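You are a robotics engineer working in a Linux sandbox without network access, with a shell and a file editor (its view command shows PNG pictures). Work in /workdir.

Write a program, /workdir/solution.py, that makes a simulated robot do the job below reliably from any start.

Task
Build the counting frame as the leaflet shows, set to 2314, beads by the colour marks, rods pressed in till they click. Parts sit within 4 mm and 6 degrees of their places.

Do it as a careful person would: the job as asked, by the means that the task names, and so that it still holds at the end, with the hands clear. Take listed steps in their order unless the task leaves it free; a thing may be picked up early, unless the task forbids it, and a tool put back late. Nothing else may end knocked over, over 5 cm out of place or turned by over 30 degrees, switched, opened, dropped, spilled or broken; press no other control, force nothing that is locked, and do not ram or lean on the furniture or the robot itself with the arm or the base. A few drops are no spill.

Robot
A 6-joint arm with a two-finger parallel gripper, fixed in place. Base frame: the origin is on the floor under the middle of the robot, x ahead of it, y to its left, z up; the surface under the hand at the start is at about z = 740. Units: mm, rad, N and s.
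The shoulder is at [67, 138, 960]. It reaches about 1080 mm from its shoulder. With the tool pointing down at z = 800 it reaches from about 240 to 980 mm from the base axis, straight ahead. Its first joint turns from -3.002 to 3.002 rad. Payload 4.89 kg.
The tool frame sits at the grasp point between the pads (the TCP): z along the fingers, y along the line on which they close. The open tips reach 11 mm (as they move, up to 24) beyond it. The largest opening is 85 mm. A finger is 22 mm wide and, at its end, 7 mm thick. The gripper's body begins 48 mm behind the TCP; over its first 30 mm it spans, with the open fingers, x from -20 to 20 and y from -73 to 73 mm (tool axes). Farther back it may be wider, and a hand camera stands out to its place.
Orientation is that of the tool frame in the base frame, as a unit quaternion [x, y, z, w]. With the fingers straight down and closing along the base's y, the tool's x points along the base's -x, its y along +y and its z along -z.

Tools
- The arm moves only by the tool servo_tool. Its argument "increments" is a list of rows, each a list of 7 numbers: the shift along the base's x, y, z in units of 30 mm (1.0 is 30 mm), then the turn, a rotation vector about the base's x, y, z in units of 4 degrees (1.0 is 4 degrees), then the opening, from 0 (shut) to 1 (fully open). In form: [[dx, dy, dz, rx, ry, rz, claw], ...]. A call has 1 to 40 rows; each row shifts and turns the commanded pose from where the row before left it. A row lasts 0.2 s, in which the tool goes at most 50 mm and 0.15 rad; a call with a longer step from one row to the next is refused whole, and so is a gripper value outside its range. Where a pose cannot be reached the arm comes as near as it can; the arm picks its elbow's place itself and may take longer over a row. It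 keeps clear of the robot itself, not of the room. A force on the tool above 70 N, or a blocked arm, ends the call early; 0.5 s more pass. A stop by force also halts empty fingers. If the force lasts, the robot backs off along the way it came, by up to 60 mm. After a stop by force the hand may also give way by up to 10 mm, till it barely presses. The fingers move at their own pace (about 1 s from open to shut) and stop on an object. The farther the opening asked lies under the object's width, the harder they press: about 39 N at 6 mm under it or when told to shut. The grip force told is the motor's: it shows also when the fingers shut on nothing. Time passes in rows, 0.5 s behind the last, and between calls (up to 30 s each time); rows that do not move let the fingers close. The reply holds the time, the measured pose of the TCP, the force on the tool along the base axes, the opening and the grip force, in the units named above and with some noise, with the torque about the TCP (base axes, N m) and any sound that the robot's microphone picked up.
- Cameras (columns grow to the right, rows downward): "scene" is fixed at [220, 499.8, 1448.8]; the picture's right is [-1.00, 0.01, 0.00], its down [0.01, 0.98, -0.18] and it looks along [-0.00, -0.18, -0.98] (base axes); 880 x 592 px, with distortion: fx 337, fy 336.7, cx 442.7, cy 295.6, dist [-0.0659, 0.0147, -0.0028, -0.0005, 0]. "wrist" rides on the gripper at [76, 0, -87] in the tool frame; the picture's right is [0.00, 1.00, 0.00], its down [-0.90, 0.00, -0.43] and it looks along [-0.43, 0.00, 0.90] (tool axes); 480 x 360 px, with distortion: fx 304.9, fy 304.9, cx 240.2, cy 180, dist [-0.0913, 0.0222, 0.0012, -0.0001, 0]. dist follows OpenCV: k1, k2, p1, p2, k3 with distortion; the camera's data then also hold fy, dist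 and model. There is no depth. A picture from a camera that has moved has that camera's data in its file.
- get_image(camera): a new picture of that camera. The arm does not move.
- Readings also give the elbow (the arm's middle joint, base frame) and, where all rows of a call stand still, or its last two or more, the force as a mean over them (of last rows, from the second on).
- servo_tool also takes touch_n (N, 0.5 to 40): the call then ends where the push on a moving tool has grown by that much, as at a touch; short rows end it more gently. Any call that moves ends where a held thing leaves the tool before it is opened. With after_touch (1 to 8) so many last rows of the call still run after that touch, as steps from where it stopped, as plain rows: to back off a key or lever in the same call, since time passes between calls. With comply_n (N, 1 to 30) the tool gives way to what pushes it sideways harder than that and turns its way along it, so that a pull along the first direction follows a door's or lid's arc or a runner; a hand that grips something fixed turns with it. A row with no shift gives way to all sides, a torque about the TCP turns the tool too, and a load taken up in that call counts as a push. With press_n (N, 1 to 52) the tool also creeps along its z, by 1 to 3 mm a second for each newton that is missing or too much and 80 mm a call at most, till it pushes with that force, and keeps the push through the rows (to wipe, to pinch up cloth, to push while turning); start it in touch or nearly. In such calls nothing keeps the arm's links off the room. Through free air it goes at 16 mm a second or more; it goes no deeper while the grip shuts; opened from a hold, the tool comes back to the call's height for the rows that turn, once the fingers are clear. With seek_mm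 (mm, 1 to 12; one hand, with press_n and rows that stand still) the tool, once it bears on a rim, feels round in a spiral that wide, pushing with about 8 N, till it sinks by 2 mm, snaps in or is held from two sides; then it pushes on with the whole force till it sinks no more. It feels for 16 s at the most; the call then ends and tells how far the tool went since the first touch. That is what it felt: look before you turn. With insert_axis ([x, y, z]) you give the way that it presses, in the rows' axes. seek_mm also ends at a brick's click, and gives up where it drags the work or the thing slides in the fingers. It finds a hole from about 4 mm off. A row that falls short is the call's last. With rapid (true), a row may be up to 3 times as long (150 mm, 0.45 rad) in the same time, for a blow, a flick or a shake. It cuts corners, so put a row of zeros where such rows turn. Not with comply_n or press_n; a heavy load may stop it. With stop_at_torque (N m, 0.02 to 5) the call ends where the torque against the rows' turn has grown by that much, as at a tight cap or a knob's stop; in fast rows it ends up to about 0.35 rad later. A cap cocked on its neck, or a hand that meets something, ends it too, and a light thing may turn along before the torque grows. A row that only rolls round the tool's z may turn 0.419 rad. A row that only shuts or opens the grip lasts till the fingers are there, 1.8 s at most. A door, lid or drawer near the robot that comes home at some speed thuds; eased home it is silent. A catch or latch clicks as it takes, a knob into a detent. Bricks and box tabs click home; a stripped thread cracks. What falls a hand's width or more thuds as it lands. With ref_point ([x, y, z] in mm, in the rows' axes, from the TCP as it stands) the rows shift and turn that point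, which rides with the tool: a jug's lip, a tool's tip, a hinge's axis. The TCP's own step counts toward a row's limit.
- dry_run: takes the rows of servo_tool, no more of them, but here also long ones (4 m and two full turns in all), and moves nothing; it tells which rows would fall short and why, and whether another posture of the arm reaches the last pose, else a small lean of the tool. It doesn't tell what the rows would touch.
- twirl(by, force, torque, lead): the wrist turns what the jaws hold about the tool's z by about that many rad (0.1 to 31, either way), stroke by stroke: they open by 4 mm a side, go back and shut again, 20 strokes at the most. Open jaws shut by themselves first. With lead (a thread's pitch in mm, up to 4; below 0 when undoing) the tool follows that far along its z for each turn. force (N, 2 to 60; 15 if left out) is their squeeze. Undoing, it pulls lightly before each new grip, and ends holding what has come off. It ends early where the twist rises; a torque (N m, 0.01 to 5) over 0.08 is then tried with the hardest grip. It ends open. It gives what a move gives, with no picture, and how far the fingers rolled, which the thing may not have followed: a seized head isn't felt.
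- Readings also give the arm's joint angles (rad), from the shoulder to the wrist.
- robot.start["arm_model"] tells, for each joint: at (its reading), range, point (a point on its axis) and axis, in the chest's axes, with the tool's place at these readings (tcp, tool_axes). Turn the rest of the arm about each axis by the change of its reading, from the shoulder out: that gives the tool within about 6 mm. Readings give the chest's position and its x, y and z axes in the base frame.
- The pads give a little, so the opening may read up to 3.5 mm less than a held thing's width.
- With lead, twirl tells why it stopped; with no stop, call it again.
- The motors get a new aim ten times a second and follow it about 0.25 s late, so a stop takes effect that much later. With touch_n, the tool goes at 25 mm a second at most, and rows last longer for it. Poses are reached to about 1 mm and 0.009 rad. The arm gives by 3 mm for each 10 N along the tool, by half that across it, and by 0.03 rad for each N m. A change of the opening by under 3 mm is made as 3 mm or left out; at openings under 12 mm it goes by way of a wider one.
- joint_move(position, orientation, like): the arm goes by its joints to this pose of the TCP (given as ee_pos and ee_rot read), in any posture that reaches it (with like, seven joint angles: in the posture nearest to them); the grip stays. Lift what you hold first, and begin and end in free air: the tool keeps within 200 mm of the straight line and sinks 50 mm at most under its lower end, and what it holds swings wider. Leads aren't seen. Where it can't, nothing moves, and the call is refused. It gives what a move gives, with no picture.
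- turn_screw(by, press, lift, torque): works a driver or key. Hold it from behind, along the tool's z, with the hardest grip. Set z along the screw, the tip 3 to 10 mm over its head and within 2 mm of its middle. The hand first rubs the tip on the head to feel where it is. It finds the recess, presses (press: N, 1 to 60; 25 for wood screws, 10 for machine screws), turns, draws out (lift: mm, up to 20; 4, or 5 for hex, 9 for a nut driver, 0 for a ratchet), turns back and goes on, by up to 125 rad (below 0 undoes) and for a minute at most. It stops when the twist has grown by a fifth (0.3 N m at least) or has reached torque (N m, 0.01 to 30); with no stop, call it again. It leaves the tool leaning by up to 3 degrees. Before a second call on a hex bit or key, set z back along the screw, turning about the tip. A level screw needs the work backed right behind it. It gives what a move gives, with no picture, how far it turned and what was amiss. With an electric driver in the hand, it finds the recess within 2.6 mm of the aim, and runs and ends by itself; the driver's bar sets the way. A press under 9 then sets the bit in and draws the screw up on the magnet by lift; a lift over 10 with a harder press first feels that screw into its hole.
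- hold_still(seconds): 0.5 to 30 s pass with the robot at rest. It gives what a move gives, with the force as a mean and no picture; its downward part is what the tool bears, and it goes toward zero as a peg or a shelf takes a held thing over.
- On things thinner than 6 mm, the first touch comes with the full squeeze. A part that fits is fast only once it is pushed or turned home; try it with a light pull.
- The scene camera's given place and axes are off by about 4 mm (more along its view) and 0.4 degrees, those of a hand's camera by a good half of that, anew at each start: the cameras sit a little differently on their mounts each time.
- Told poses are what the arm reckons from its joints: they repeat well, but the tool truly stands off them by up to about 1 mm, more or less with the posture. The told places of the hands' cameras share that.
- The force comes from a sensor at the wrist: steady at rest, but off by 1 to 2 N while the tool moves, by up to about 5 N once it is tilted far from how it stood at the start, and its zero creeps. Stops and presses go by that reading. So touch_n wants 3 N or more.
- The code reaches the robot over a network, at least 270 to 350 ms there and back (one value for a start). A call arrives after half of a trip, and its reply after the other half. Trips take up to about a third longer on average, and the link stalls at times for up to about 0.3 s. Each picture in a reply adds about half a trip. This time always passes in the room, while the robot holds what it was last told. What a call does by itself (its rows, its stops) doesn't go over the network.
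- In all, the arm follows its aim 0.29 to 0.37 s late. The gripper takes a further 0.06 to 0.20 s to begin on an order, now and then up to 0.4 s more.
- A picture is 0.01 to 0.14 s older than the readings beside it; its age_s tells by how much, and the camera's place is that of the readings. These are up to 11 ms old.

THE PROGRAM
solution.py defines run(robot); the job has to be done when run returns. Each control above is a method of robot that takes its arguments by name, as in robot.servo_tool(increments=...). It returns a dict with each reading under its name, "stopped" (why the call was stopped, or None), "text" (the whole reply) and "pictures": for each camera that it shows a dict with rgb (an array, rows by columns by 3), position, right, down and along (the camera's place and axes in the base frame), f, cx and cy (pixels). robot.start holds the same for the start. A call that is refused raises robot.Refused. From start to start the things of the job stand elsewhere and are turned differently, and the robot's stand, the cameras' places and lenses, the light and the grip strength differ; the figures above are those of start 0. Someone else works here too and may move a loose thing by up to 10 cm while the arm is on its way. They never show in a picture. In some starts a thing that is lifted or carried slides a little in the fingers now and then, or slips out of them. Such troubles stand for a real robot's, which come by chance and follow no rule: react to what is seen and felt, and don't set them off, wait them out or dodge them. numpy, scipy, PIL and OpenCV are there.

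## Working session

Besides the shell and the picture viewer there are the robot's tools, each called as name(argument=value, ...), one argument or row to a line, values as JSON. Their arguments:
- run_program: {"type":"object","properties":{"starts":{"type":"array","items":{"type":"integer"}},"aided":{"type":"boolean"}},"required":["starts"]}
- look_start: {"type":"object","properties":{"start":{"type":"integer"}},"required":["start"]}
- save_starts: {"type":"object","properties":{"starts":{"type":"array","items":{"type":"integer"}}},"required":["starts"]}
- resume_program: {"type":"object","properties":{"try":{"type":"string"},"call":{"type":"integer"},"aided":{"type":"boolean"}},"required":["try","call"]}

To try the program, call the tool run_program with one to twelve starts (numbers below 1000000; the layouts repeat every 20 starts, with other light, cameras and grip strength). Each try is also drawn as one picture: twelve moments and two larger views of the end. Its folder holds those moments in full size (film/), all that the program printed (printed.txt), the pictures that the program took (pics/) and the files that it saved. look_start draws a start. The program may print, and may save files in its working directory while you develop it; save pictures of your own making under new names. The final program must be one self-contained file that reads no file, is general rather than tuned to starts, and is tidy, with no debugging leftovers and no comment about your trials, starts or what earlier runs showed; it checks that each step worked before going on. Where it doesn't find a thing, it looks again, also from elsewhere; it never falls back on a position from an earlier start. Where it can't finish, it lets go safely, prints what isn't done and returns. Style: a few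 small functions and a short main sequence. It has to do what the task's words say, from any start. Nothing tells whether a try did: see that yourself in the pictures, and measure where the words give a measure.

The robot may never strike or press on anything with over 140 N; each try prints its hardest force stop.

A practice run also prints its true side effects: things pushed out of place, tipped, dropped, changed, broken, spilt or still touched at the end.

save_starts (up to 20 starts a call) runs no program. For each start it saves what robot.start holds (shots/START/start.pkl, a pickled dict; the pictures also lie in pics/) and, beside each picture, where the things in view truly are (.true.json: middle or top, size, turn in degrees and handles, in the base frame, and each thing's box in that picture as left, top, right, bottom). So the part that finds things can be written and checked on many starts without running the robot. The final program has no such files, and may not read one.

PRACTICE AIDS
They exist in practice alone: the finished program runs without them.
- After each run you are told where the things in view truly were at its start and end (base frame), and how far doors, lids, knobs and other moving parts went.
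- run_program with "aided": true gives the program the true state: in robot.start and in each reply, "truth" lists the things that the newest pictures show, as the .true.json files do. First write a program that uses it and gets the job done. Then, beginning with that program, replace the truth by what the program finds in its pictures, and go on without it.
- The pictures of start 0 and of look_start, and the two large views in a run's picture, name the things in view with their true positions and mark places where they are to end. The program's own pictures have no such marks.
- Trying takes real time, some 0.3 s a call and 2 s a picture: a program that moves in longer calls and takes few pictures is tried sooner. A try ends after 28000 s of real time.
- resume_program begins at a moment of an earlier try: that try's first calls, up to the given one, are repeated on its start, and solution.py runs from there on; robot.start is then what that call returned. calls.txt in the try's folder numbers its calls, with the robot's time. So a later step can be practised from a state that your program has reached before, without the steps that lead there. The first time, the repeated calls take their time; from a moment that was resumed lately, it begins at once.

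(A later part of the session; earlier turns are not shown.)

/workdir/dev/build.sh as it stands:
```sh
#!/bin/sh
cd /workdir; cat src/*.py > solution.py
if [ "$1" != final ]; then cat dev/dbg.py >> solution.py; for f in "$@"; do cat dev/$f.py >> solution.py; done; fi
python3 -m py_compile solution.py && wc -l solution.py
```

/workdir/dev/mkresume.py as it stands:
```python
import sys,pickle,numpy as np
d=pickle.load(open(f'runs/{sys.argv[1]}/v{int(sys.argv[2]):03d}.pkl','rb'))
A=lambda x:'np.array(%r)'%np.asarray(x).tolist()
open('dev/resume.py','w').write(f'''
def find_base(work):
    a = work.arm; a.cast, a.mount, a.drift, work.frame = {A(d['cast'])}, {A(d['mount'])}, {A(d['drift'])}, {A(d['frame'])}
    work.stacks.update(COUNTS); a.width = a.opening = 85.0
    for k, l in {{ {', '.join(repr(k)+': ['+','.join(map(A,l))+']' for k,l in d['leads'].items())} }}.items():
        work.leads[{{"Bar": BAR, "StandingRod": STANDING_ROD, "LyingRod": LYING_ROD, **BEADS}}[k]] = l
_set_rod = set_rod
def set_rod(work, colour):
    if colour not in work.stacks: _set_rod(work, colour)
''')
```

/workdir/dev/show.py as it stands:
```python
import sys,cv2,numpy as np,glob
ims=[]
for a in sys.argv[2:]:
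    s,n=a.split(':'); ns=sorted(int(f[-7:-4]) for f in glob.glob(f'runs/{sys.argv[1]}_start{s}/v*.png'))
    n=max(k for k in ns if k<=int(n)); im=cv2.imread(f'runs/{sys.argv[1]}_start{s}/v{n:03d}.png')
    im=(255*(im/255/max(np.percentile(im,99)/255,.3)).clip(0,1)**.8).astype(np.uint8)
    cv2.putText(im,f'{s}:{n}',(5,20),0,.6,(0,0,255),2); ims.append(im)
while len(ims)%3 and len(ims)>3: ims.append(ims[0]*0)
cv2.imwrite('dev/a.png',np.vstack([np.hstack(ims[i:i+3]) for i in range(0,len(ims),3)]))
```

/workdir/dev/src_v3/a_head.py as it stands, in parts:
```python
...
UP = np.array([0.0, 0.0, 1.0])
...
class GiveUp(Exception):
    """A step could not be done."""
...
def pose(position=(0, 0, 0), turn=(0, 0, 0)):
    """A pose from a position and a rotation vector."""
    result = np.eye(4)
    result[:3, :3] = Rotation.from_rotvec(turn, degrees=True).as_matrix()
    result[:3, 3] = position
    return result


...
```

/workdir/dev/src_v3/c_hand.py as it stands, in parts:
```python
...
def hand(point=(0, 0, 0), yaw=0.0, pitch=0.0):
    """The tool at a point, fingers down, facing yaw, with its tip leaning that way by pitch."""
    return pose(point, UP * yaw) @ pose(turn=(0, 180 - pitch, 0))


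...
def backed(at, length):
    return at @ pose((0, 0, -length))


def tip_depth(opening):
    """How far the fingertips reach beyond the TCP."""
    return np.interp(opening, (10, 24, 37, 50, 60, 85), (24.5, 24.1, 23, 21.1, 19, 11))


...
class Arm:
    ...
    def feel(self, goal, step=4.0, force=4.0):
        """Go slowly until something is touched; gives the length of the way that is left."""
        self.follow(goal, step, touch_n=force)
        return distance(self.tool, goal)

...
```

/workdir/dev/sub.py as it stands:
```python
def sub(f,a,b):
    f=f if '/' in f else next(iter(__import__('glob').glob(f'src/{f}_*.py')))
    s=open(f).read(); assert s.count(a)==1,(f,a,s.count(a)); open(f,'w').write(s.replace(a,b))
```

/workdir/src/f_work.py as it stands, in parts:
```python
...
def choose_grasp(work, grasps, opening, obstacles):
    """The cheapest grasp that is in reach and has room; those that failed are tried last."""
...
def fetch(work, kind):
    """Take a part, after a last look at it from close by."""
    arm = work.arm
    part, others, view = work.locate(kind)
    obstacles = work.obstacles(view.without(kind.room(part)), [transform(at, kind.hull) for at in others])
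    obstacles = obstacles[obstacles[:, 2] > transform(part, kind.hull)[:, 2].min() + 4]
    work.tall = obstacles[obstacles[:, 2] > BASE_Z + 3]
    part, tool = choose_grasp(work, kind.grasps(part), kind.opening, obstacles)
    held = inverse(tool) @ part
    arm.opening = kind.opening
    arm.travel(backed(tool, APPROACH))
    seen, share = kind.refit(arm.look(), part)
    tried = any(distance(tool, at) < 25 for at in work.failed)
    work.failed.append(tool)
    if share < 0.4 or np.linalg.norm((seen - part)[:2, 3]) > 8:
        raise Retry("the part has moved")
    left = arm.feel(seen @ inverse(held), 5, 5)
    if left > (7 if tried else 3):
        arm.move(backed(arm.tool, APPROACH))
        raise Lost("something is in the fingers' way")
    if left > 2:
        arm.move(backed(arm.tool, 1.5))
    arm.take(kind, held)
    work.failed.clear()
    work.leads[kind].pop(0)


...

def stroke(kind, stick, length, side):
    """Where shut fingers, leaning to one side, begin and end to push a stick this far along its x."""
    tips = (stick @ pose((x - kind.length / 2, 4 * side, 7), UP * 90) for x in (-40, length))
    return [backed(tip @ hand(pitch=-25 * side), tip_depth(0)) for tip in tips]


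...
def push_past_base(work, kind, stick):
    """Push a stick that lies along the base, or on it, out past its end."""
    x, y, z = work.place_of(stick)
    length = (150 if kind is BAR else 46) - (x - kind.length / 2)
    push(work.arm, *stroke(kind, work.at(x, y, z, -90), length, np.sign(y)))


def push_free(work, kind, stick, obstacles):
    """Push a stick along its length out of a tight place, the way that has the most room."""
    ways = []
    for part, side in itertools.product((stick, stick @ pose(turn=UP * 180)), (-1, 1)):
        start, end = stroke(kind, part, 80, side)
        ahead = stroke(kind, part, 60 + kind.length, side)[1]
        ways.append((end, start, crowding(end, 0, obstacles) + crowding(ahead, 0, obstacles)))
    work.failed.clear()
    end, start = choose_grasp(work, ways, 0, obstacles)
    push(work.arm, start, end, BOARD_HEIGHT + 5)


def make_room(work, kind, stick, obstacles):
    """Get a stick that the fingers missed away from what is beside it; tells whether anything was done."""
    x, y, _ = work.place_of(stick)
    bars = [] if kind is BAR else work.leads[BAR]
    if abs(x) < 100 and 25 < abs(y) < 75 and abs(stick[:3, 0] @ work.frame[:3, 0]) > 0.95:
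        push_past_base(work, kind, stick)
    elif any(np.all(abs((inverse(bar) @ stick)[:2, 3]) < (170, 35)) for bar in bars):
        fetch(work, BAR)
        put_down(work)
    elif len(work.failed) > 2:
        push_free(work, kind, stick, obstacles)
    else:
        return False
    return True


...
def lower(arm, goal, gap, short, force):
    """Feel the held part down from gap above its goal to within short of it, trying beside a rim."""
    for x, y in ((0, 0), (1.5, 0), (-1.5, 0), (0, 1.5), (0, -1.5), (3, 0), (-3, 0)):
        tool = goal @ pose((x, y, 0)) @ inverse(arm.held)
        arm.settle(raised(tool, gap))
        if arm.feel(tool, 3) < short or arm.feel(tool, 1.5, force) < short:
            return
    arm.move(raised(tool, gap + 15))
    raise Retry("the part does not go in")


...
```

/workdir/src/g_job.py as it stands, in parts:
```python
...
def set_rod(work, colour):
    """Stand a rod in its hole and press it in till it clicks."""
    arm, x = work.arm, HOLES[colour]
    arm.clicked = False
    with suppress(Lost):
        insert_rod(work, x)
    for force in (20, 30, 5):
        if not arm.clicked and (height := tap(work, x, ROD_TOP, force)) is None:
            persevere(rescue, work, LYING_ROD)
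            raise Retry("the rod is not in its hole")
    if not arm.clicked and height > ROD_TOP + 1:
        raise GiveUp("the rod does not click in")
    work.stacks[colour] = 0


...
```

```bash
cd /workdir && awk -F'[][ ]' '($2>=64 && $2<=84) || ($2>=116 && $2<=134)' runs/033_start136/log.txt | grep -v "fit best\|servo {'touch" | cut -c1-200; python3 dev/show.py 033 136:70 136:83 136:133
```

```text
[66 340] sticks ['LyingRod'] [((-350, -39, -12), -6)]
[68 343] sticks ['LyingRod'] [((-355, -33, -12), -6)]
[70 345] sticks ['LyingRod'] [((-356, -34, -12), -6)]
[70 345] choose_grasp [0] part (-343, -50, -3) tilt 155 yaw -96 held [  -0. -120.    0.] [ -0. 180.   0.] crowd 12.7
[73 356] feel [] left 2.3 err [0.1 0.3 2.3]
[75 363] feel [5, 10] left 1.0 err [0.85 0.52 0.18]
[76 364] push [] (-330, 69, -3) (-343, -50, -3) [-0.27  0.33 -0.91]
[76 364] push_free ['LyingRod'] 
[76 364] make_room ['LyingRod'] True
[76 364] rescue ['LyingRod'] RAISED Retry('the part lay too close to another')
[79 370] sticks ['LyingRod'] [((-353, -50, -12), -6)]
[81 373] sticks ['LyingRod'] [((-360, -39, -12), -3), ((-360, 15, -12), 3)]
[83 375] sticks ['LyingRod'] [((-360, -39, -12), -3), ((-360, 11, -12), 3)]
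[83 375] choose_grasp [24] part (-360, -39, -27) tilt 0 yaw -3 held [-0.  4. 21.] [-0.  0.  0.] crowd 33.9
[118 449] sticks ['LyingRod'] [((-353, -49, -12), -6)]
[120 452] sticks ['LyingRod'] [((-360, -44, -12), -3), ((-359, 11, -12), 3)]
[122 454] sticks ['LyingRod'] [((-360, -43, -12), -3), ((-359, -13, -12), 0)]
[122 454] choose_grasp [0] part (-346, -59, -3) tilt 155 yaw -93 held [   0. -120.    0.] [ -0. 180.  -0.] crowd 16.2
[125 464] feel [] left 29.2 err [-0.44  0.11 29.2 ]
[126 465] push [] (-340, 61, -3) (-346, -59, -3) [-0.28  0.31 -0.91]
[126 465] push_free ['LyingRod'] 
[126 465] make_room ['LyingRod'] True
[126 465] rescue ['LyingRod'] RAISED Retry('the part lay too close to another')
[129 471] sticks ['LyingRod'] [((-353, -49, -12), -6)]
[131 474] sticks ['LyingRod'] [((-359, -44, -12), -3), ((-358, 11, -12), 3)]
[133 476] sticks ['LyingRod'] [((-360, -39, -12), -3), ((-358, 11, -12), 3)]
[133 476] choose_grasp [24] part (-360, -39, -27) tilt 0 yaw -3 held [-0.  4. 21.] [-0.  0.  0.] crowd 34.0
```

View /workdir/dev/a.png

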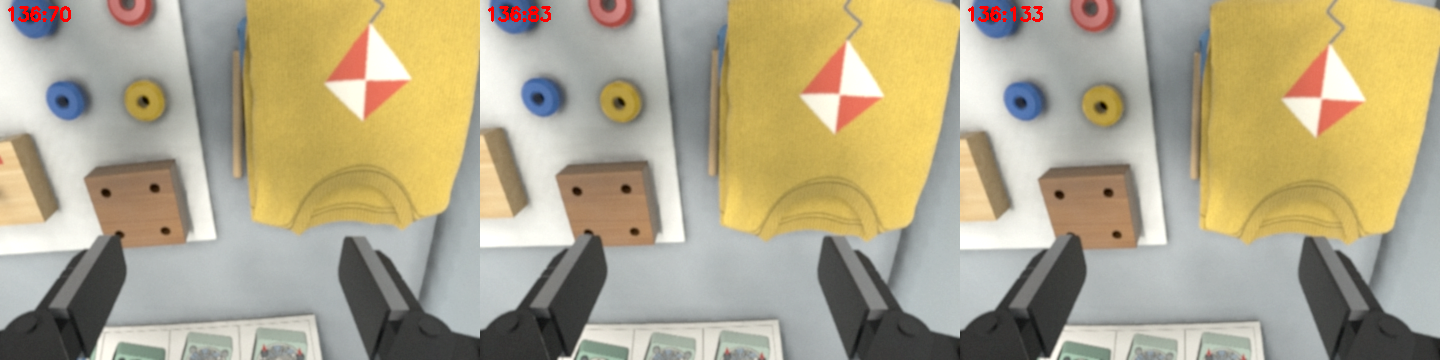

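```bash
cd /workdir && python3 - <<'E'
exec(open('dev/sub.py').read())
sub('f','''def stroke(kind, stick, length, side):
    """Where shut fingers, leaning to one side, begin and end to push a stick this far along its x."""
    tips = (stick @ pose((x - kind.length / 2, 4 * side, 7), UP * 90) for x in (-40, length))
    return [backed(tip @ hand(pitch=-25 * side), tip_depth(0)) for tip in tips]
''','''def stroke(kind, stick, length, aside, lean):
    """Where shut fingers, set and leaning to one side, begin and end to push a stick along its x."""
    tips = (stick @ pose((x - kind.length / 2, aside, 7), UP * 90) for x in (-40, length))
    return [backed(tip @ hand(pitch=-lean * np.sign(aside)), tip_depth(0)) for tip in tips]
''')
sub('f','length, np.sign(y)))','length, 4 * np.sign(y), 25))')
sub('f','''    for part, side in itertools.product((stick, stick @ pose(turn=UP * 180)), (-1, 1)):
        start, end = stroke(kind, part, 80, side)
        ahead = stroke(kind, part, 60 + kind.length, side)[1]
''','''    for part, aside in itertools.product((stick, stick @ pose(turn=UP * 180)), (-7, 7)):
        start, end = stroke(kind, part, 80, aside, 10)
        ahead = stroke(kind, part, 60 + kind.length, aside, 10)[1]
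''')
E
dev/build.sh resume rodonly
```

```text
1338 solution.py
```

resume_program(
  try="029_start136",
  call=115,
  aided=true,
)

```text
start 136: the program ran to its end; ended at 526 s after 156 calls; force stops 0; side effects: none; picture: runs/034_start136/film.png
truly, at the start (base frame, mm): counting bead middle [665.0, 389.0, 757.0], turned -45.0 degrees; counting bead middle [184.0, 573.0, 757.0], turned -45.0 degrees; counting bead middle [749.0, 219.0, 749.0], turned 101.0 degrees; counting bead middle [247.0, 629.0, 757.0], turned -45.0 degrees; counting bead middle [520.0, 251.0, 757.0], turned -45.0 degrees; counting bead middle [828.0, 329.0, 749.0], turned -122.0 degrees; counting bead middle [296.0, 567.0, 757.0], turned -45.0 degrees; counting bead middle [649.0, 113.0, 749.0], turned 46.0 degrees; counting bead middle [246.0, 508.0, 757.0], turned -45.0 degrees; counting bead middle [594.0, 318.0, 757.0], turned -45.0 degrees; top bar middle [389.0, 389.0, 757.0], turned -42.0 degrees; wooden rod middle [310.0, 686.0, 821.0], turned -135.0 degrees; wooden rod middle [346.0, 723.0, 821.0], turned -135.0 degrees; wooden rod middle [346.0, 649.0, 821.0], turned -135.0 degrees; wooden rod middle [383.0, 686.0, 821.0], turned -135.0 degrees; craft board middle [456.0, 456.0, 744.0], turned -45.0 degrees
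truly, at the end (base frame, mm): counting bead middle [665.0, 389.0, 757.0], turned -45.0 degrees; counting bead middle [184.0, 573.0, 757.0], turned -45.0 degrees; counting bead middle [749.0, 219.0, 749.0], turned 101.0 degrees; counting bead middle [247.0, 629.0, 757.0], turned -45.0 degrees; counting bead middle [520.0, 251.0, 757.0], turned -45.0 degrees; counting bead middle [828.0, 329.0, 749.0], turned -122.0 degrees; counting bead middle [296.0, 567.0, 757.0], turned -45.0 degrees; counting bead middle [649.0, 113.0, 749.0], turned 46.0 degrees; counting bead middle [246.0, 508.0, 757.0], turned -45.0 degrees; counting bead middle [594.0, 318.0, 757.0], turned -45.0 degrees; top bar middle [389.0, 389.0, 757.0], turned -42.0 degrees; wooden rod middle [463.0, 506.0, 825.0], turned -135.0 degrees; wooden rod middle [153.0, 668.0, 745.0], turned -48.0 degrees; wooden rod middle [419.0, 550.0, 825.0], turned -135.0 degrees; wooden rod middle [506.0, 462.0, 825.0], turned -135.0 degrees; counting frame base middle [485.0, 484.0, 764.0], turned -45.0 degrees
truly, parts that move: room door lever turns from 0 (shut) to 40 (open) degrees: -0 at the start, -0 to -0 on the way, -0 at the end
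Stopped: the fingers missed the part. Not done: the blue rod, red bead 1, red bead 2, yellow bead 1, yellow bead 2, yellow bead 3, green bead 1, blue bead 1, blue bead 2, blue bead 3, blue bead 4, the top bar.
calls 156 t 525.8 events rescueLyingRod@37:fingers missed the part rescueLyingRod@50:fingers missed the part rescueLyingRod@63:fingers missed the part rescueLyingRod@76:part lay too close to an rescueLyingRod@90:fingers missed the part rescueLyingRod@103:fingers missed the part rescueLyingRod@116:fingers missed the part rescueLyingRod@127:part lay too close to an rescueLyingRod@141:fingers missed the part rescueLyingRod@154:fingers missed the part set_rodblue@154:fingers missed the part
```

```bash
cd /workdir && awk -F'[][ ]' '($2>=64 && $2<=134)' runs/034_start136/log.txt | grep "sticks\|choose\|feel\|push \[" | cut -c1-150; python3 dev/show.py 034 136:83 136:134
```

```text
[66 338] sticks ['LyingRod'] [((-350, -39, -12), -6)]
[68 342] sticks ['LyingRod'] [((-356, -33, -12), -6)]
[70 344] sticks ['LyingRod'] [((-355, -33, -12), -6)]
[70 344] choose_grasp [0] part (-346, -49, -1) tilt 170 yaw -96 held [   0. -120.    0.] [ -0. 180.  -0.] crowd -0.0
[73 354] feel [] left 0.9 err [-0.78 -0.13  0.47]
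[75 361] feel [5, 10] left 8.3 err [5.47 5.39 3.05]
[76 363] push [] (-333, 70, -1) (-346, -49, -1) [-0.11  0.13 -0.98]
[79 368] sticks ['LyingRod'] [((-357, -104, -12), -3)]
[81 372] sticks ['LyingRod'] [((-362, -103, -12), -3), ((-361, -54, -12), 3)]
[83 374] sticks ['LyingRod'] [((-363, -104, -12), -3), ((-361, -74, -12), 0)]
[83 374] choose_grasp [24] part (-363, -104, -27) tilt 0 yaw -3 held [-45.   4.  21.] [-0.  0.  0.] crowd 19.6
[86 387] feel [] left 7.0 err [-0.07 -0.16  7.  ]
[93 397] sticks ['LyingRod'] [((-358, -108, -12), -3)]
[95 401] sticks ['LyingRod'] [((-363, -103, -12), -3)]
[97 403] sticks ['LyingRod'] [((-363, -103, -12), -3)]
[97 403] choose_grasp [24] part (-363, -103, -27) tilt 0 yaw -3 held [-0.  4. 21.] [-0.  0.  0.] crowd 33.4
[99 413] feel [] left 49.8 err [-0.21  1.23 49.8 ]
[106 424] sticks ['LyingRod'] [((-358, -109, -12), -3)]
[108 427] sticks ['LyingRod'] [((-363, -104, -12), -3)]
[110 429] sticks ['LyingRod'] [((-363, -104, -12), -3)]
[110 429] choose_grasp [24] part (-363, -104, -27) tilt 0 yaw -3 held [45.  4. 21.] [-0.  0.  0.] crowd 32.9
[112 440] feel [] left 50.1 err [-0.12  0.36 50.1 ]
[119 450] sticks ['LyingRod'] [((-358, -109, -12), -3)]
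[121 453] sticks ['LyingRod'] [((-363, -104, -12), -3)]
[123 455] sticks ['LyingRod'] [((-363, -104, -12), -3)]
[123 455] choose_grasp [0] part (-353, -119, -1) tilt 170 yaw -93 held [   0. -120.    0.] [  0. 180.  -0.] crowd 18.2
[126 463] feel [] left 42.1 err [ 0.44  0.6  42.07]
[127 465] push [] (-346, 1, -1) (-353, -119, -1) [-0.12  0.13 -0.98]
[130 470] sticks ['LyingRod'] [((-357, -109, -12), -3), ((-359, -65, -12), 3)]
[132 474] sticks ['LyingRod'] [((-363, -104, -12), -3)]
[134 476] sticks ['LyingRod'] [((-363, -103, -12), -3)]
[134 476] choose_grasp [24] part (-363, -103, -27) tilt 0 yaw -3 held [-45.   4.  21.] [-0.  0.  0.] crowd 28.6
```

View /workdir/dev/a.png

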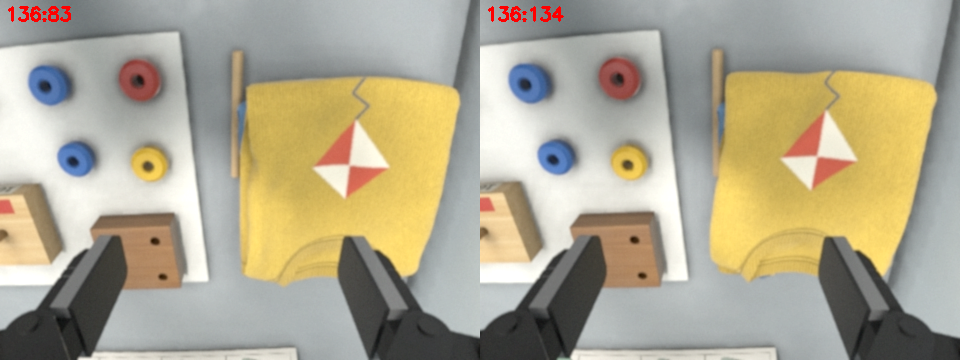

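```bash
cd /workdir && python3 - <<'E'
exec(open('dev/sub.py').read())
sub('f','stroke(kind, part, 80, aside, 10)','stroke(kind, part, 120, aside, 10)')
sub('f','stroke(kind, part, 60 + kind.length, aside, 10)','stroke(kind, part, 90 + kind.length, aside, 10)')
sub('f','elif len(work.failed) > 2:','elif len(work.failed) > 1:')
E
dev/build.sh resume rodonly
```

```text
1338 solution.py
```

resume_program(
  try="029_start136",
  call=115,
  aided=true,
)

```text
start 136: the program ran to its end; ended at 465 s after 125 calls; force stops 0; side effects: none; picture: runs/035_start136/film.png
truly, at the start (base frame, mm): counting bead middle [665.0, 389.0, 757.0], turned -45.0 degrees; counting bead middle [184.0, 573.0, 757.0], turned -45.0 degrees; counting bead middle [749.0, 219.0, 749.0], turned 101.0 degrees; counting bead middle [247.0, 629.0, 757.0], turned -45.0 degrees; counting bead middle [520.0, 251.0, 757.0], turned -45.0 degrees; counting bead middle [828.0, 329.0, 749.0], turned -122.0 degrees; counting bead middle [296.0, 567.0, 757.0], turned -45.0 degrees; counting bead middle [649.0, 113.0, 749.0], turned 46.0 degrees; counting bead middle [246.0, 508.0, 757.0], turned -45.0 degrees; counting bead middle [594.0, 318.0, 757.0], turned -45.0 degrees; top bar middle [389.0, 389.0, 757.0], turned -42.0 degrees; wooden rod middle [310.0, 686.0, 821.0], turned -135.0 degrees; wooden rod middle [346.0, 723.0, 821.0], turned -135.0 degrees; wooden rod middle [346.0, 649.0, 821.0], turned -135.0 degrees; wooden rod middle [383.0, 686.0, 821.0], turned -135.0 degrees; craft board middle [456.0, 456.0, 744.0], turned -45.0 degrees
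truly, at the end (base frame, mm): counting bead middle [665.0, 389.0, 757.0], turned -45.0 degrees; counting bead middle [184.0, 573.0, 757.0], turned -45.0 degrees; counting bead middle [749.0, 219.0, 749.0], turned 101.0 degrees; counting bead middle [247.0, 629.0, 757.0], turned -45.0 degrees; counting bead middle [520.0, 251.0, 757.0], turned -45.0 degrees; counting bead middle [828.0, 329.0, 749.0], turned -122.0 degrees; counting bead middle [296.0, 567.0, 757.0], turned -45.0 degrees; counting bead middle [649.0, 113.0, 749.0], turned 46.0 degrees; counting bead middle [246.0, 508.0, 757.0], turned -45.0 degrees; counting bead middle [594.0, 318.0, 757.0], turned -45.0 degrees; top bar middle [389.0, 389.0, 757.0], turned -42.0 degrees; wooden rod middle [463.0, 506.0, 825.0], turned -135.0 degrees; wooden rod middle [550.0, 419.0, 825.0], turned 24.0 degrees; wooden rod middle [419.0, 550.0, 825.0], turned -135.0 degrees; wooden rod middle [506.0, 462.0, 825.0], turned -135.0 degrees; counting frame base middle [485.0, 484.0, 764.0], turned -45.0 degrees
truly, parts that move: room door lever turns from 0 (shut) to 40 (open) degrees: -0 at the start, -0 to -0 on the way, -0 at the end
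Stopped: rods only. Not done: red bead 1, red bead 2, yellow bead 1, yellow bead 2, yellow bead 3, green bead 1, blue bead 1, blue bead 2, blue bead 3, blue bead 4, the top bar.
calls 125 t 465.3 events rescueLyingRod@39:fingers missed the part rescueLyingRod@52:fingers missed the part rescueLyingRod@65:part lay too close to an set_rodblue@87:rod is not in its hole set_rodblue@97:fingers missed the part
```

```bash
cd /workdir && cat > dev/manyrods.py <<'E'
_DROP["rod"] = 0.6; _MOST["rod"] = 4
E
dev/build.sh drop manyrods rodonly; cat > dev/ev.sh <<'E'
#!/bin/sh
for d in /workdir/runs/$1_start*; do echo "$(basename $d): $(cat $d/printed.txt | sed 's/Stopped: rods only.*//' | tr '\n' ' ' | cut -c1-${2:-900})"; done
E
chmod +x dev/ev.sh
```

```text
1356 solution.py
```

run_program(
  starts=[217,141,143,146,151,155],
  aided=true,
)

```text
start 217: the program ran to its end; ended at 487 s after 260 calls; force stops 0; side effects: none; picture: runs/036_start217/film.png
truly, at the start (base frame, mm): counting bead middle [700.0, 283.0, 757.0], turned -45.0 degrees; counting bead middle [173.0, 447.0, 755.0], turned 51.0 degrees; counting bead middle [727.0, 127.0, 754.0], turned 106.0 degrees; counting bead middle [283.0, 523.0, 757.0], turned -45.0 degrees; counting bead middle [555.0, 145.0, 757.0], turned -45.0 degrees; counting bead middle [853.0, 220.0, 749.0], turned -173.0 degrees; counting bead middle [331.0, 461.0, 757.0], turned -45.0 degrees; counting bead middle [679.0, 79.0, 754.0], turned 47.0 degrees; counting bead middle [281.0, 402.0, 757.0], turned -45.0 degrees; counting bead middle [629.0, 212.0, 757.0], turned -45.0 degrees; top bar middle [424.0, 283.0, 757.0], turned -42.0 degrees; wooden rod middle [345.0, 580.0, 821.0], turned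 -135.0 degrees; wooden rod middle [382.0, 617.0, 821.0], turned -135.0 degrees; wooden rod middle [382.0, 543.0, 821.0], turned -135.0 degrees; wooden rod middle [418.0, 580.0, 821.0], turned -135.0 degrees; craft board middle [491.0, 350.0, 744.0], turned -45.0 degrees
truly, at the end (base frame, mm): counting bead middle [700.0, 283.0, 757.0], turned -45.0 degrees; counting bead middle [173.0, 447.0, 755.0], turned 51.0 degrees; counting bead middle [727.0, 127.0, 754.0], turned 107.0 degrees; counting bead middle [283.0, 523.0, 757.0], turned -45.0 degrees; counting bead middle [555.0, 145.0, 757.0], turned -45.0 degrees; counting bead middle [853.0, 220.0, 749.0], turned -173.0 degrees; counting bead middle [331.0, 461.0, 757.0], turned -45.0 degrees; counting bead middle [679.0, 79.0, 754.0], turned 46.0 degrees; counting bead middle [281.0, 402.0, 757.0], turned -45.0 degrees; counting bead middle [629.0, 212.0, 757.0], turned -45.0 degrees; top bar middle [424.0, 283.0, 757.0], turned -42.0 degrees; wooden rod middle [454.0, 444.0, 825.0], turned -135.0 degrees; wooden rod middle [542.0, 356.0, 825.0], turned -135.0 degrees; wooden rod middle [586.0, 313.0, 825.0], turned 34.0 degrees; wooden rod middle [498.0, 400.0, 825.0], turned 11.0 degrees; counting frame base middle [520.0, 378.0, 764.0], turned -45.0 degrees
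Stopped: rods only. Not done: red bead 1, red bead 2, yellow bead 1, yellow bead 2, yellow bead 3, green bead 1, blue bead 1, blue bead 2, blue bead 3, blue bead 4, the top bar.
calls 260 t 486.9 events DROP rod@30 set_rodred@62:rod is not in its hole thud@97 DROP rod@97 set_rodyellow@125:rod is not in its hole thud@193 DROP rod@193 set_rodblue@222:rod is not in its hole

start 141: the program ran to its end; ended at 389 s after 194 calls; force stops 0; side effects: none; picture: runs/036_start141/film.png
truly, at the start (base frame, mm): counting bead middle [735.0, 318.0, 757.0], turned -45.0 degrees; counting bead middle [253.0, 542.0, 757.0], turned 46.0 degrees; counting bead middle [750.0, 189.0, 757.0], turned -31.0 degrees; counting bead middle [318.0, 559.0, 757.0], turned -45.0 degrees; counting bead middle [590.0, 180.0, 757.0], turned -45.0 degrees; counting bead middle [832.0, 224.0, 753.0], turned 69.0 degrees; counting bead middle [366.0, 496.0, 757.0], turned -45.0 degrees; counting bead middle [683.0, 112.0, 757.0], turned -72.0 degrees; counting bead middle [317.0, 437.0, 757.0], turned -45.0 degrees; counting bead middle [665.0, 248.0, 757.0], turned -45.0 degrees; top bar middle [460.0, 318.0, 757.0], turned -42.0 degrees; wooden rod middle [380.0, 615.0, 821.0], turned -135.0 degrees; wooden rod middle [417.0, 652.0, 821.0], turned -135.0 degrees; wooden rod middle [417.0, 579.0, 821.0], turned -135.0 degrees; wooden rod middle [454.0, 615.0, 821.0], turned -135.0 degrees; craft board middle [527.0, 385.0, 744.0], turned -45.0 degrees
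truly, at the end (base frame, mm): counting bead middle [735.0, 318.0, 757.0], turned -45.0 degrees; counting bead middle [253.0, 542.0, 757.0], turned 46.0 degrees; counting bead middle [750.0, 189.0, 757.0], turned -31.0 degrees; counting bead middle [318.0, 558.0, 757.0], turned -44.0 degrees; counting bead middle [590.0, 180.0, 757.0], turned -45.0 degrees; counting bead middle [832.0, 224.0, 753.0], turned 69.0 degrees; counting bead middle [366.0, 496.0, 757.0], turned -45.0 degrees; counting bead middle [683.0, 112.0, 757.0], turned -72.0 degrees; counting bead middle [317.0, 437.0, 757.0], turned -45.0 degrees; counting bead middle [665.0, 248.0, 757.0], turned -45.0 degrees; top bar middle [460.0, 318.0, 757.0], turned -42.0 degrees; wooden rod middle [282.0, 642.0, 745.0], turned -53.0 degrees; wooden rod middle [417.0, 652.0, 821.0], turned -135.0 degrees; wooden rod middle [489.0, 479.0, 825.0], turned -135.0 degrees; wooden rod middle [454.0, 615.0, 821.0], turned -135.0 degrees; counting frame base middle [555.0, 414.0, 764.0], turned -45.0 degrees
Stopped: the fingers missed the part. Not done: the yellow rod, the green rod, the blue rod, red bead 1, red bead 2, yellow bead 1, yellow bead 2, yellow bead 3, green bead 1, blue bead 1, blue bead 2, blue bead 3, blue bead 4, the top bar.
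calls 194 t 388.9 events DROP rod@56 rescueLyingRod@75:fingers missed the part rescueLyingRod@88:fingers missed the part rescueLyingRod@101:part lay too close to an rescueLyingRod@114:fingers missed the part rescueLyingRod@127:fingers missed the part rescueLyingRod@140:part lay too close to an rescueLyingRod@153:fingers missed the part rescueLyingRod@166:fingers missed the part rescueLyingRod@179:part lay too close to an rescueLyingRod@192:fingers missed the part set_rodyellow@192:fingers missed the part

start 143: the program ran to its end; ended at 1333 s after 660 calls; force stops 0; side effects: cf rod0 on the floor; picture: runs/036_start143/film.png
truly, at the start (base frame, mm): counting bead middle [735.0, 460.0, 757.0], turned -45.0 degrees; counting bead middle [220.0, 644.0, 757.0], turned -134.0 degrees; counting bead middle [762.0, 204.0, 749.0], turned 136.0 degrees; counting bead middle [318.0, 700.0, 757.0], turned -45.0 degrees; counting bead middle [590.0, 322.0, 757.0], turned -45.0 degrees; counting bead middle [906.0, 357.0, 749.0], turned 126.0 degrees; counting bead middle [366.0, 638.0, 757.0], turned -45.0 degrees; counting bead middle [796.0, 276.0, 749.0], turned -50.0 degrees; counting bead middle [317.0, 578.0, 757.0], turned -45.0 degrees; counting bead middle [665.0, 389.0, 757.0], turned -45.0 degrees; top bar middle [460.0, 460.0, 757.0], turned -42.0 degrees; wooden rod middle [380.0, 757.0, 821.0], turned -135.0 degrees; wooden rod middle [417.0, 793.0, 821.0], turned -135.0 degrees; wooden rod middle [417.0, 720.0, 821.0], turned -135.0 degrees; wooden rod middle [454.0, 757.0, 821.0], turned -135.0 degrees; craft board middle [527.0, 527.0, 744.0], turned -45.0 degrees
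truly, at the end (base frame, mm): counting bead middle [735.0, 460.0, 757.0], turned -45.0 degrees; counting bead middle [221.0, 644.0, 757.0], turned -134.0 degrees; counting bead middle [318.0, 700.0, 757.0], turned -45.0 degrees; counting bead middle [590.0, 322.0, 757.0], turned -45.0 degrees; counting bead middle [906.0, 357.0, 749.0], turned 126.0 degrees; counting bead middle [366.0, 637.0, 757.0], turned -45.0 degrees; counting bead middle [796.0, 276.0, 749.0], turned -50.0 degrees; counting bead middle [317.0, 578.0, 757.0], turned -45.0 degrees; counting bead middle [665.0, 389.0, 757.0], turned -45.0 degrees; top bar middle [460.0, 460.0, 757.0], turned -42.0 degrees; wooden rod middle [577.0, 533.0, 825.0], turned -135.0 degrees; wooden rod middle [489.0, 621.0, 825.0], turned -135.0 degrees; wooden rod middle [533.0, 577.0, 825.0], turned 67.0 degrees; counting frame base middle [555.0, 555.0, 764.0], turned -45.0 degrees; craft board middle [527.0, 527.0, 744.0], turned -45.0 degrees; rod holder middle [417.0, 757.0, 763.0], turned -45.0 degrees
Stopped: the rod is not in its hole. Not done: the blue rod, red bead 1, red bead 2, yellow bead 1, yellow bead 2, yellow bead 3, green bead 1, blue bead 1, blue bead 2, blue bead 3, blue bead 4, the top bar.
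calls 660 t 1332.5 events thud@56 DROP rod@56 thud@76 DROP rod@76 thud@77 rescueLyingRod@77:part slipped out of the  set_rodyellow@99:rod is not in its hole DROP rod@109 set_rodyellow@136:rod is not in its hole set_rodblue@237:rod is not in its hole set_rodblue@284:rod is not in its hole set_rodblue@329:rod is not in its hole set_rodblue@376:rod is not in its hole set_rodblue@423:rod is not in its hole set_rodblue@469:rod is not in its hole set_rodblue@514:rod is not in its hole set_rodblue@559:rod is not in its hole set_rodblue@612:rod is not in its hole set_rodblue@659:rod is not in its hole

start 146: the program ran to its end; ended at 356 s after 186 calls; force stops 0; side effects: none; picture: runs/036_start146/film.png
truly, at the start (base frame, mm): counting bead middle [735.0, 389.0, 757.0], turned -45.0 degrees; counting bead middle [254.0, 573.0, 757.0], turned -45.0 degrees; counting bead middle [793.0, 269.0, 755.0], turned -45.0 degrees; counting bead middle [311.0, 655.0, 757.0], turned -42.0 degrees; counting bead middle [590.0, 251.0, 757.0], turned -45.0 degrees; counting bead middle [895.0, 293.0, 749.0], turned 98.0 degrees; counting bead middle [366.0, 567.0, 757.0], turned -45.0 degrees; counting bead middle [672.0, 159.0, 757.0], turned -38.0 degrees; counting bead middle [317.0, 508.0, 757.0], turned -45.0 degrees; counting bead middle [665.0, 318.0, 757.0], turned -45.0 degrees; top bar middle [460.0, 389.0, 757.0], turned -42.0 degrees; wooden rod middle [380.0, 686.0, 821.0], turned -135.0 degrees; wooden rod middle [417.0, 723.0, 821.0], turned -135.0 degrees; wooden rod middle [417.0, 649.0, 821.0], turned -135.0 degrees; wooden rod middle [454.0, 686.0, 821.0], turned -135.0 degrees; rod holder middle [417.0, 686.0, 763.0], turned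 -45.0 degrees
truly, at the end (base frame, mm): counting bead middle [735.0, 389.0, 757.0], turned -45.0 degrees; counting bead middle [255.0, 573.0, 757.0], turned -45.0 degrees; counting bead middle [794.0, 269.0, 755.0], turned -45.0 degrees; counting bead middle [311.0, 655.0, 757.0], turned -42.0 degrees; counting bead middle [590.0, 251.0, 757.0], turned -45.0 degrees; counting bead middle [895.0, 293.0, 749.0], turned 98.0 degrees; counting bead middle [366.0, 567.0, 757.0], turned -45.0 degrees; counting bead middle [672.0, 159.0, 757.0], turned -38.0 degrees; counting bead middle [312.0, 510.0, 757.0], turned -48.0 degrees; counting bead middle [665.0, 318.0, 757.0], turned -45.0 degrees; top bar middle [471.0, 392.0, 757.0], turned -41.0 degrees; wooden rod middle [350.0, 432.0, 834.0], turned 164.0 degrees; wooden rod middle [417.0, 723.0, 821.0], turned -135.0 degrees; wooden rod middle [365.0, 491.0, 846.0], turned 75.0 degrees; wooden rod middle [454.0, 686.0, 821.0], turned -135.0 degrees; counting frame base middle [351.0, 411.0, 769.0], turned -105.0 degrees
Stopped: the base is nowhere to be seen. Not done: the yellow rod, the green rod, the blue rod, red bead 1, red bead 2, yellow bead 1, yellow bead 2, yellow bead 3, green bead 1, blue bead 1, blue bead 2, blue bead 3, blue bead 4, the top bar.
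calls 186 t 355.7 events thud@31 DROP rod@31 thud@55 DROP rod@55 rescueLyingRod@56:part slipped out of the  set_rodred@77:rod is not in its hole DROP rod@120 set_rodyellow@160:part does not go in set_rodyellow@179:base is nowhere to be se F21@183 SLIP@184

start 151: the program ran to its end; ended at 297 s after 159 calls; force stops 0; side effects: none; picture: runs/036_start151/film.png
truly, at the start (base frame, mm): counting bead middle [665.0, 389.0, 757.0], turned -45.0 degrees; counting bead middle [184.0, 573.0, 757.0], turned -45.0 degrees; counting bead middle [756.0, 195.0, 749.0], turned -72.0 degrees; counting bead middle [247.0, 629.0, 757.0], turned -45.0 degrees; counting bead middle [520.0, 251.0, 757.0], turned -45.0 degrees; counting bead middle [804.0, 251.0, 749.0], turned -173.0 degrees; counting bead middle [296.0, 567.0, 757.0], turned -45.0 degrees; counting bead middle [590.0, 209.0, 757.0], turned -45.0 degrees; counting bead middle [246.0, 508.0, 757.0], turned -45.0 degrees; counting bead middle [594.0, 318.0, 757.0], turned -45.0 degrees; top bar middle [389.0, 389.0, 757.0], turned -42.0 degrees; wooden rod middle [310.0, 686.0, 821.0], turned -135.0 degrees; wooden rod middle [346.0, 723.0, 821.0], turned -135.0 degrees; wooden rod middle [346.0, 649.0, 821.0], turned -135.0 degrees; wooden rod middle [383.0, 686.0, 821.0], turned -135.0 degrees; craft board middle [456.0, 456.0, 744.0], turned -45.0 degrees
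truly, at the end (base frame, mm): counting bead middle [665.0, 389.0, 757.0], turned -45.0 degrees; counting bead middle [184.0, 573.0, 757.0], turned -45.0 degrees; counting bead middle [756.0, 195.0, 749.0], turned -72.0 degrees; counting bead middle [248.0, 629.0, 757.0], turned -45.0 degrees; counting bead middle [520.0, 251.0, 757.0], turned -45.0 degrees; counting bead middle [804.0, 251.0, 749.0], turned -173.0 degrees; counting bead middle [296.0, 567.0, 757.0], turned -45.0 degrees; counting bead middle [590.0, 209.0, 757.0], turned -45.0 degrees; counting bead middle [246.0, 508.0, 757.0], turned -45.0 degrees; counting bead middle [594.0, 318.0, 757.0], turned -45.0 degrees; top bar middle [389.0, 389.0, 757.0], turned -42.0 degrees; wooden rod middle [463.0, 506.0, 825.0], turned 152.0 degrees; wooden rod middle [550.0, 419.0, 825.0], turned -134.0 degrees; wooden rod middle [419.0, 550.0, 825.0], turned -135.0 degrees; wooden rod middle [506.0, 462.0, 825.0], turned -135.0 degrees; counting frame base middle [484.0, 484.0, 764.0], turned -45.0 degrees
Stopped: rods only. Not done: red bead 1, red bead 2, yellow bead 1, yellow bead 2, yellow bead 3, green bead 1, blue bead 1, blue bead 2, blue bead 3, blue bead 4, the top bar.
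calls 159 t 296.4 events thud@54 DROP rod@54 set_rodyellow@83:rod is not in its hole

start 155: the program ran to its end; ended at 348 s after 176 calls; force stops 0; side effects: none; picture: runs/036_start155/film.png
truly, at the start (base frame, mm): counting bead middle [700.0, 354.0, 757.0], turned -45.0 degrees; counting bead middle [185.0, 522.0, 757.0], turned 57.0 degrees; counting bead middle [727.0, 116.0, 749.0], turned -18.0 degrees; counting bead middle [283.0, 594.0, 757.0], turned -45.0 degrees; counting bead middle [555.0, 216.0, 757.0], turned -45.0 degrees; counting bead middle [759.0, 274.0, 757.0], turned -166.0 degrees; counting bead middle [331.0, 532.0, 757.0], turned -45.0 degrees; counting bead middle [611.0, 126.0, 757.0], turned 163.0 degrees; counting bead middle [281.0, 472.0, 757.0], turned -45.0 degrees; counting bead middle [629.0, 283.0, 757.0], turned -45.0 degrees; top bar middle [424.0, 354.0, 757.0], turned -42.0 degrees; wooden rod middle [345.0, 651.0, 821.0], turned -135.0 degrees; wooden rod middle [382.0, 687.0, 821.0], turned -135.0 degrees; wooden rod middle [382.0, 614.0, 821.0], turned -135.0 degrees; wooden rod middle [418.0, 651.0, 821.0], turned -135.0 degrees; craft board middle [491.0, 421.0, 744.0], turned -45.0 degrees
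truly, at the end (base frame, mm): counting bead middle [700.0, 354.0, 757.0], turned -45.0 degrees; counting bead middle [185.0, 522.0, 757.0], turned 57.0 degrees; counting bead middle [727.0, 116.0, 749.0], turned -18.0 degrees; counting bead middle [283.0, 594.0, 757.0], turned -45.0 degrees; counting bead middle [555.0, 216.0, 757.0], turned -45.0 degrees; counting bead middle [759.0, 274.0, 757.0], turned -166.0 degrees; counting bead middle [331.0, 532.0, 757.0], turned -45.0 degrees; counting bead middle [611.0, 126.0, 757.0], turned 163.0 degrees; counting bead middle [281.0, 472.0, 757.0], turned -45.0 degrees; counting bead middle [629.0, 283.0, 757.0], turned -45.0 degrees; top bar middle [424.0, 354.0, 757.0], turned -42.0 degrees; wooden rod middle [498.0, 471.0, 825.0], turned -135.0 degrees; wooden rod middle [585.0, 383.0, 825.0], turned -153.0 degrees; wooden rod middle [454.0, 515.0, 825.0], turned -135.0 degrees; wooden rod middle [542.0, 427.0, 825.0], turned -135.0 degrees; counting frame base middle [520.0, 449.0, 764.0], turned -45.0 degrees
Stopped: rods only. Not done: red bead 1, red bead 2, yellow bead 1, yellow bead 2, yellow bead 3, green bead 1, blue bead 1, blue bead 2, blue bead 3, blue bead 4, the top bar.
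calls 176 t 348.2 events thud@104 DROP rod@104 thud@126 DROP rod@126 rescueLyingRod@127:part slipped out of the  set_rodblue@148:rod is not in its hole
```

```bash
cd /workdir && awk -F'[][ ]' '($2>=112 && $2<=186)' runs/036_start146/log.txt | grep -v "fit best\|servo {'touch\|settle" | cut -c1-190; echo ======; awk -F'[][ ]' '($2>=168 && $2<=240)' runs/036_start143/log.txt | grep -v "fit best\|servo {'touch\|settle" | cut -c1-170
```

```text
[114 226] carry []  ((-266, 22) 43) ((-266, 22) 95) ((-266, -46) 95) ((-31, -46) 95) ((-31, -46) 62)
[115 226]    fit track_frame share 0.99 moved [-0.16  0.17  0.03] [-0.    0.    0.01]
[116 228] carry []  ((-31, -45) 62)
[117 228]    fit track_frame share 0.99 moved [-0.03 -0.07 -0.02] [-0.    0.    0.02]
[117 228] measure [] held [ 1.56  0.01 43.57] [ 0.12  1.   -0.  ] frame [554.61 484.68 779.79] [ -0.    0.  -44.9]
[119 233] feel [] left 12.7 err [-0.28 -0.61 12.72]
[120 235] DROP rod
[121 237] measure_rod [] held [ 2.42  0.02 41.27] [ 0.12  1.   -0.  ]
[126 244] feel [3] left 16.2 err [-0.11  0.   16.2 ]
[127 246] feel [13] left 15.1 err [ 0.39  0.2  15.1 ]
[132 254] feel [3] left 15.2 err [ 0.13 -0.26 15.2 ]
[133 256] feel [13] left 15.0 err [-0.07 -0.46 15.  ]
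[138 264] feel [3] left 15.3 err [-0.55  0.77 15.3 ]
[139 266] feel [13] left 15.1 err [-0.55  0.37 15.1 ]
[144 273] feel [3] left 15.3 err [ 0.25  0.45 15.3 ]
[145 275] feel [13] left 15.0 err [ 0.35  0.65 15.  ]
[148 280] feel [3] left 15.0 err [-0.58  0.16 15.  ]
[149 282] feel [13] left 14.8 err [-0.48  0.36 14.8 ]
[154 289] feel [3] left 15.2 err [-0.33 -0.62 15.2 ]
[155 291] feel [13] left 15.0 err [-0.03 -0.42 15.  ]
[158 296] feel [3] left 15.1 err [-0.2   0.73 15.1 ]
[159 298] feel [13] left 14.8 err [-0.2   0.73 14.8 ]
[160 300] set_rod ['yellow'] RAISED Retry('the part does not go in')
[163 303] carry [] 6) ((-31, 5) 42) ((-31, 5) 40) ((-31, 5) 38) ((-31, -1) 46) ((-31, -1) 42) ((-31, -1) 53) ((-30, -1) 45) ((-31, -44) 45) ((-31, -44) 62)
[164 303]    fit track_frame share 0.00 moved [-0.  0.  0.] [-0. -0.  0.]
[179 336] find_frame [] RAISED GiveUp('the base is nowhere to be seen')
[179 336] measure [] RAISED GiveUp('the base is nowhere to be seen')
[179 336] measure_rod [] RAISED GiveUp('the base is nowhere to be seen')
[179 336] set_rod ['yellow'] RAISED GiveUp('the base is nowhere to be seen')
[183 348]    servo {} [392.7 405.5 890.2] F [-5.2, -6.8, 18.9] w 10.0  []
[184 350] feel [3] RAISED Lost('the part slipped out of the fingers')
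[184 350] put_down [] RAISED Lost('the part slipped out of the fingers')
======
[168 321] feel [5, 5] left 0.6 err [-0.37 -0.1  -0.43]
[170 325] fetch ['StandingRod'] 9.6
[174 332] carry []  ((-266, 71) 42) ((-266, 71) 95) ((-266, -46) 95) ((31, -46) 95) ((31, -46) 62)
[175 332]    fit track_frame share 0.99 moved [ 0.09 -0.16 -0.01] [-0.    0.   -0.04]
[175 332] measure [] held [-0.32 -0.26 40.61] [-0.01 -0.26 -0.  ] frame [556.37 554.28 779.83] [ -0.    -0.   -45.02]
[177 337] feel [] left 15.0 err [ 0.63 -0.32 14.96]
[178 338] measure_rod [] held [-0.3  -0.26 40.57] [-0.01 -0.26 -0.  ]
[183 345] feel [3] left 21.3 err [ 0.29  0.15 21.3 ]
[184 348] feel [13] left 3.9 err [0.29 0.25 3.9 ]
[185 351]    servo {'press_n': 16, 'insert_axis': [0, 0, -1]} [578.3 532.9 865.3] F [-3.1, -2.9, 16.5] w 9.6  ['heard: snap']
[187 354] set_rod ['green'] 
[194 365] survey [] {'StandingRod': [], 'red': [(-299, -174, -23), (195, 59, -23)], 'yellow': [(194, -139, -31), (-270, -62, -31), (400, -100, -43)], 'green': [(380, 101,
[208 388] survey [] {'StandingRod': [], 'red': [(-299, -174, -21), (195, 59, -23)], 'yellow': [(186, -141, -27), (-272, -65, -29), (395, -103, -31)], 'green': [(388, 107,
[208 388] fetch ['StandingRod'] RAISED Lost('the part is nowhere to be seen')
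[214 410] feel [2] left 1.0 err [ 0.19 -0.49 -0.83]
[215 411] tap [20] None
[217 415] sticks ['LyingRod'] []
[219 419] sticks ['LyingRod'] []
[221 422] sticks ['LyingRod'] []
[223 425] sticks ['LyingRod'] []
[225 429] sticks ['LyingRod'] []
[227 432] sticks ['LyingRod'] []
[229 436] sticks ['LyingRod'] []
[231 440] sticks ['LyingRod'] [((-454, -137, -12), 90)]
[233 445] sticks ['LyingRod'] []
[235 449] sticks ['LyingRod'] []
[237 453] sticks ['LyingRod'] []
[237 453] rescue ['LyingRod'] 
[237 453] set_rod ['blue'] RAISED Retry('the rod is not in its hole')
```

```bash
cd /workdir && grep -n "heard" runs/036_start146/log.txt | cut -c1-140; grep -c . runs/036_start146/log.txt; awk -F'[][ ]' '($2>=60 && $2<=142)' runs/036_start141/log.txt | grep "choose\|feel\|push \[" | cut -c1-130; python3 dev/show.py 036 141:70 141:108 141:147
```

```text
12:[31 59]    servo {} [456.7 517.9 948.8] F [0.1, 0.2, 0.3] w 23.7  ['heard: thud']
29:[55 110]    servo {} [523.5 393.4 985.2] F [-0.5, 0.2, 0.9] w 23.7  ['heard: thud']
68:[99 201]    servo {'press_n': 16, 'insert_axis': [0, 0, -1]} [473.6 534.5 883.4] F [1.3, -0.7, 16.3] w 10.0  ['heard: snap']
103:[127 246]    servo {'touch_n': 13} [534.3 507.9 878.2] F [0.2, -0.3, 0.6] w 9.6 stopped ['heard: snap', "stopped in row 6: the force on 
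153
[62 114] feel [2] left 0.9 err [-0.88  0.13 -0.18]
[69 125] choose_grasp [24] part (-360, -59, -27) tilt 0 yaw -0 held [ 0.  4. 21.] [0. 0. 0.] crowd 30.0
[71 136] feel [] left 48.6 err [ 0.57  0.33 48.6 ]
[82 152] choose_grasp [24] part (-360, -59, -27) tilt 0 yaw -0 held [-25.   4.  21.] [0. 0. 0.] crowd 33.8
[84 163] feel [] left 47.1 err [ 0.45 -0.09 47.1 ]
[95 178] choose_grasp [0] part (-348, -5, -1) tilt 170 yaw 90 held [  -0. -160.    0.] [  0. 180.  -0.] crowd -0.0
[98 189] feel [] left 1.0 err [-0.8  -0.1  -0.63]
[100 193] feel [5, 10] left 121.3 err [-85.24 -86.34   1.45]
[101 194] push [] (-349, -165, -1) (-348, -5, -1) [-0.12  0.12 -0.98]
[108 205] choose_grasp [24] part (-360, -59, -27) tilt 0 yaw -0 held [ 0.  4. 21.] [0. 0. 0.] crowd 31.4
[110 216] feel [] left 48.2 err [ 0.87  1.53 48.2 ]
[121 232] choose_grasp [24] part (-359, -65, -27) tilt 0 yaw -3 held [-25.   4.  21.] [-0.  0.  0.] crowd 33.9
[123 242] feel [] left 47.0 err [ 0.6  1.1 47. ]
[134 258] choose_grasp [0] part (-348, -4, -1) tilt 170 yaw 90 held [  -0. -160.   -0.] [  0. 180.  -0.] crowd -0.0
[137 268] feel [] left 1.1 err [-0.21  0.5  -0.93]
[139 273] feel [5, 10] left 118.4 err [-82.95 -84.43   1.5 ]
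[140 274] push [] (-348, -164, -1) (-348, -4, -1) [-0.12  0.12 -0.98]
```

View /workdir/dev/a.png

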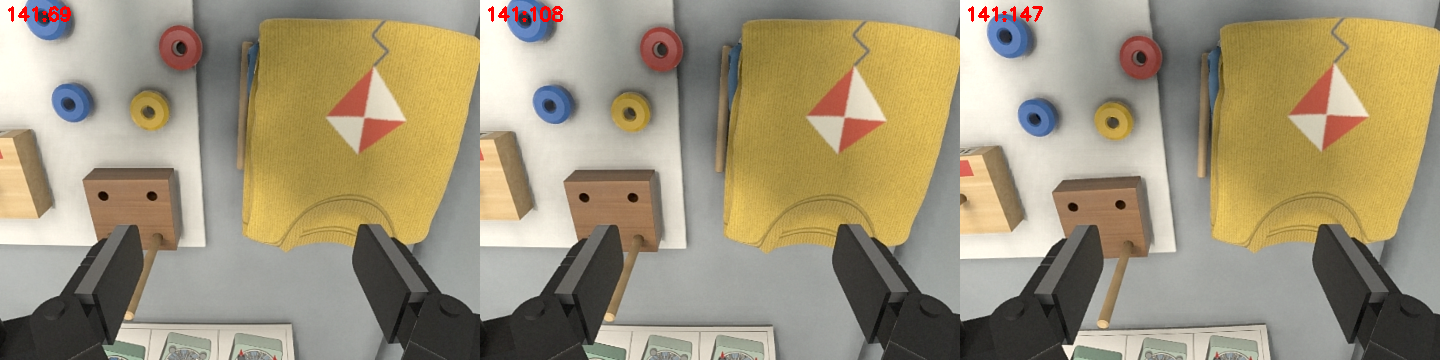

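```bash
cd /workdir && python3 - <<'E'
exec(open('dev/sub.py').read())
sub('f','''    work.failed.clear()
    end, start = choose_grasp(work, ways, 0, obstacles)
''','''    end, start = choose_grasp(work, ways, 0, obstacles)
    work.failed[:] = [start]
''')
sub('f','(-7, 7)):','(-9, 9)):')
sub('f','''    for x, y in ((0, 0), (1.5, 0)''','''    arm.clicked = False
    for x, y in ((0, 0), (1.5, 0)''')
sub('f','arm.feel(tool, 1.5, force) < short:','arm.feel(tool, 1.5, force) < short or arm.clicked:')
E
python3 dev/mkresume.py 036_start141 65 && sed -i 's/work.stacks.update(COUNTS)/work.stacks.update(red=0)/' dev/resume.py && cat >> dev/resume.py <<'E'
_set_rod2 = set_rod
def set_rod(work, colour):
    if colour == "green": raise GiveUp("rods only")
    _set_rod2(work, colour)
E
dev/build.sh resume rodonly; ls runs/036_start141/v06*
```

```text
1343 solution.py
runs/036_start141/v065.pkl
runs/036_start141/v065.png
runs/036_start141/v067.pkl
runs/036_start141/v067.png
runs/036_start141/v069.pkl
runs/036_start141/v069.png
```

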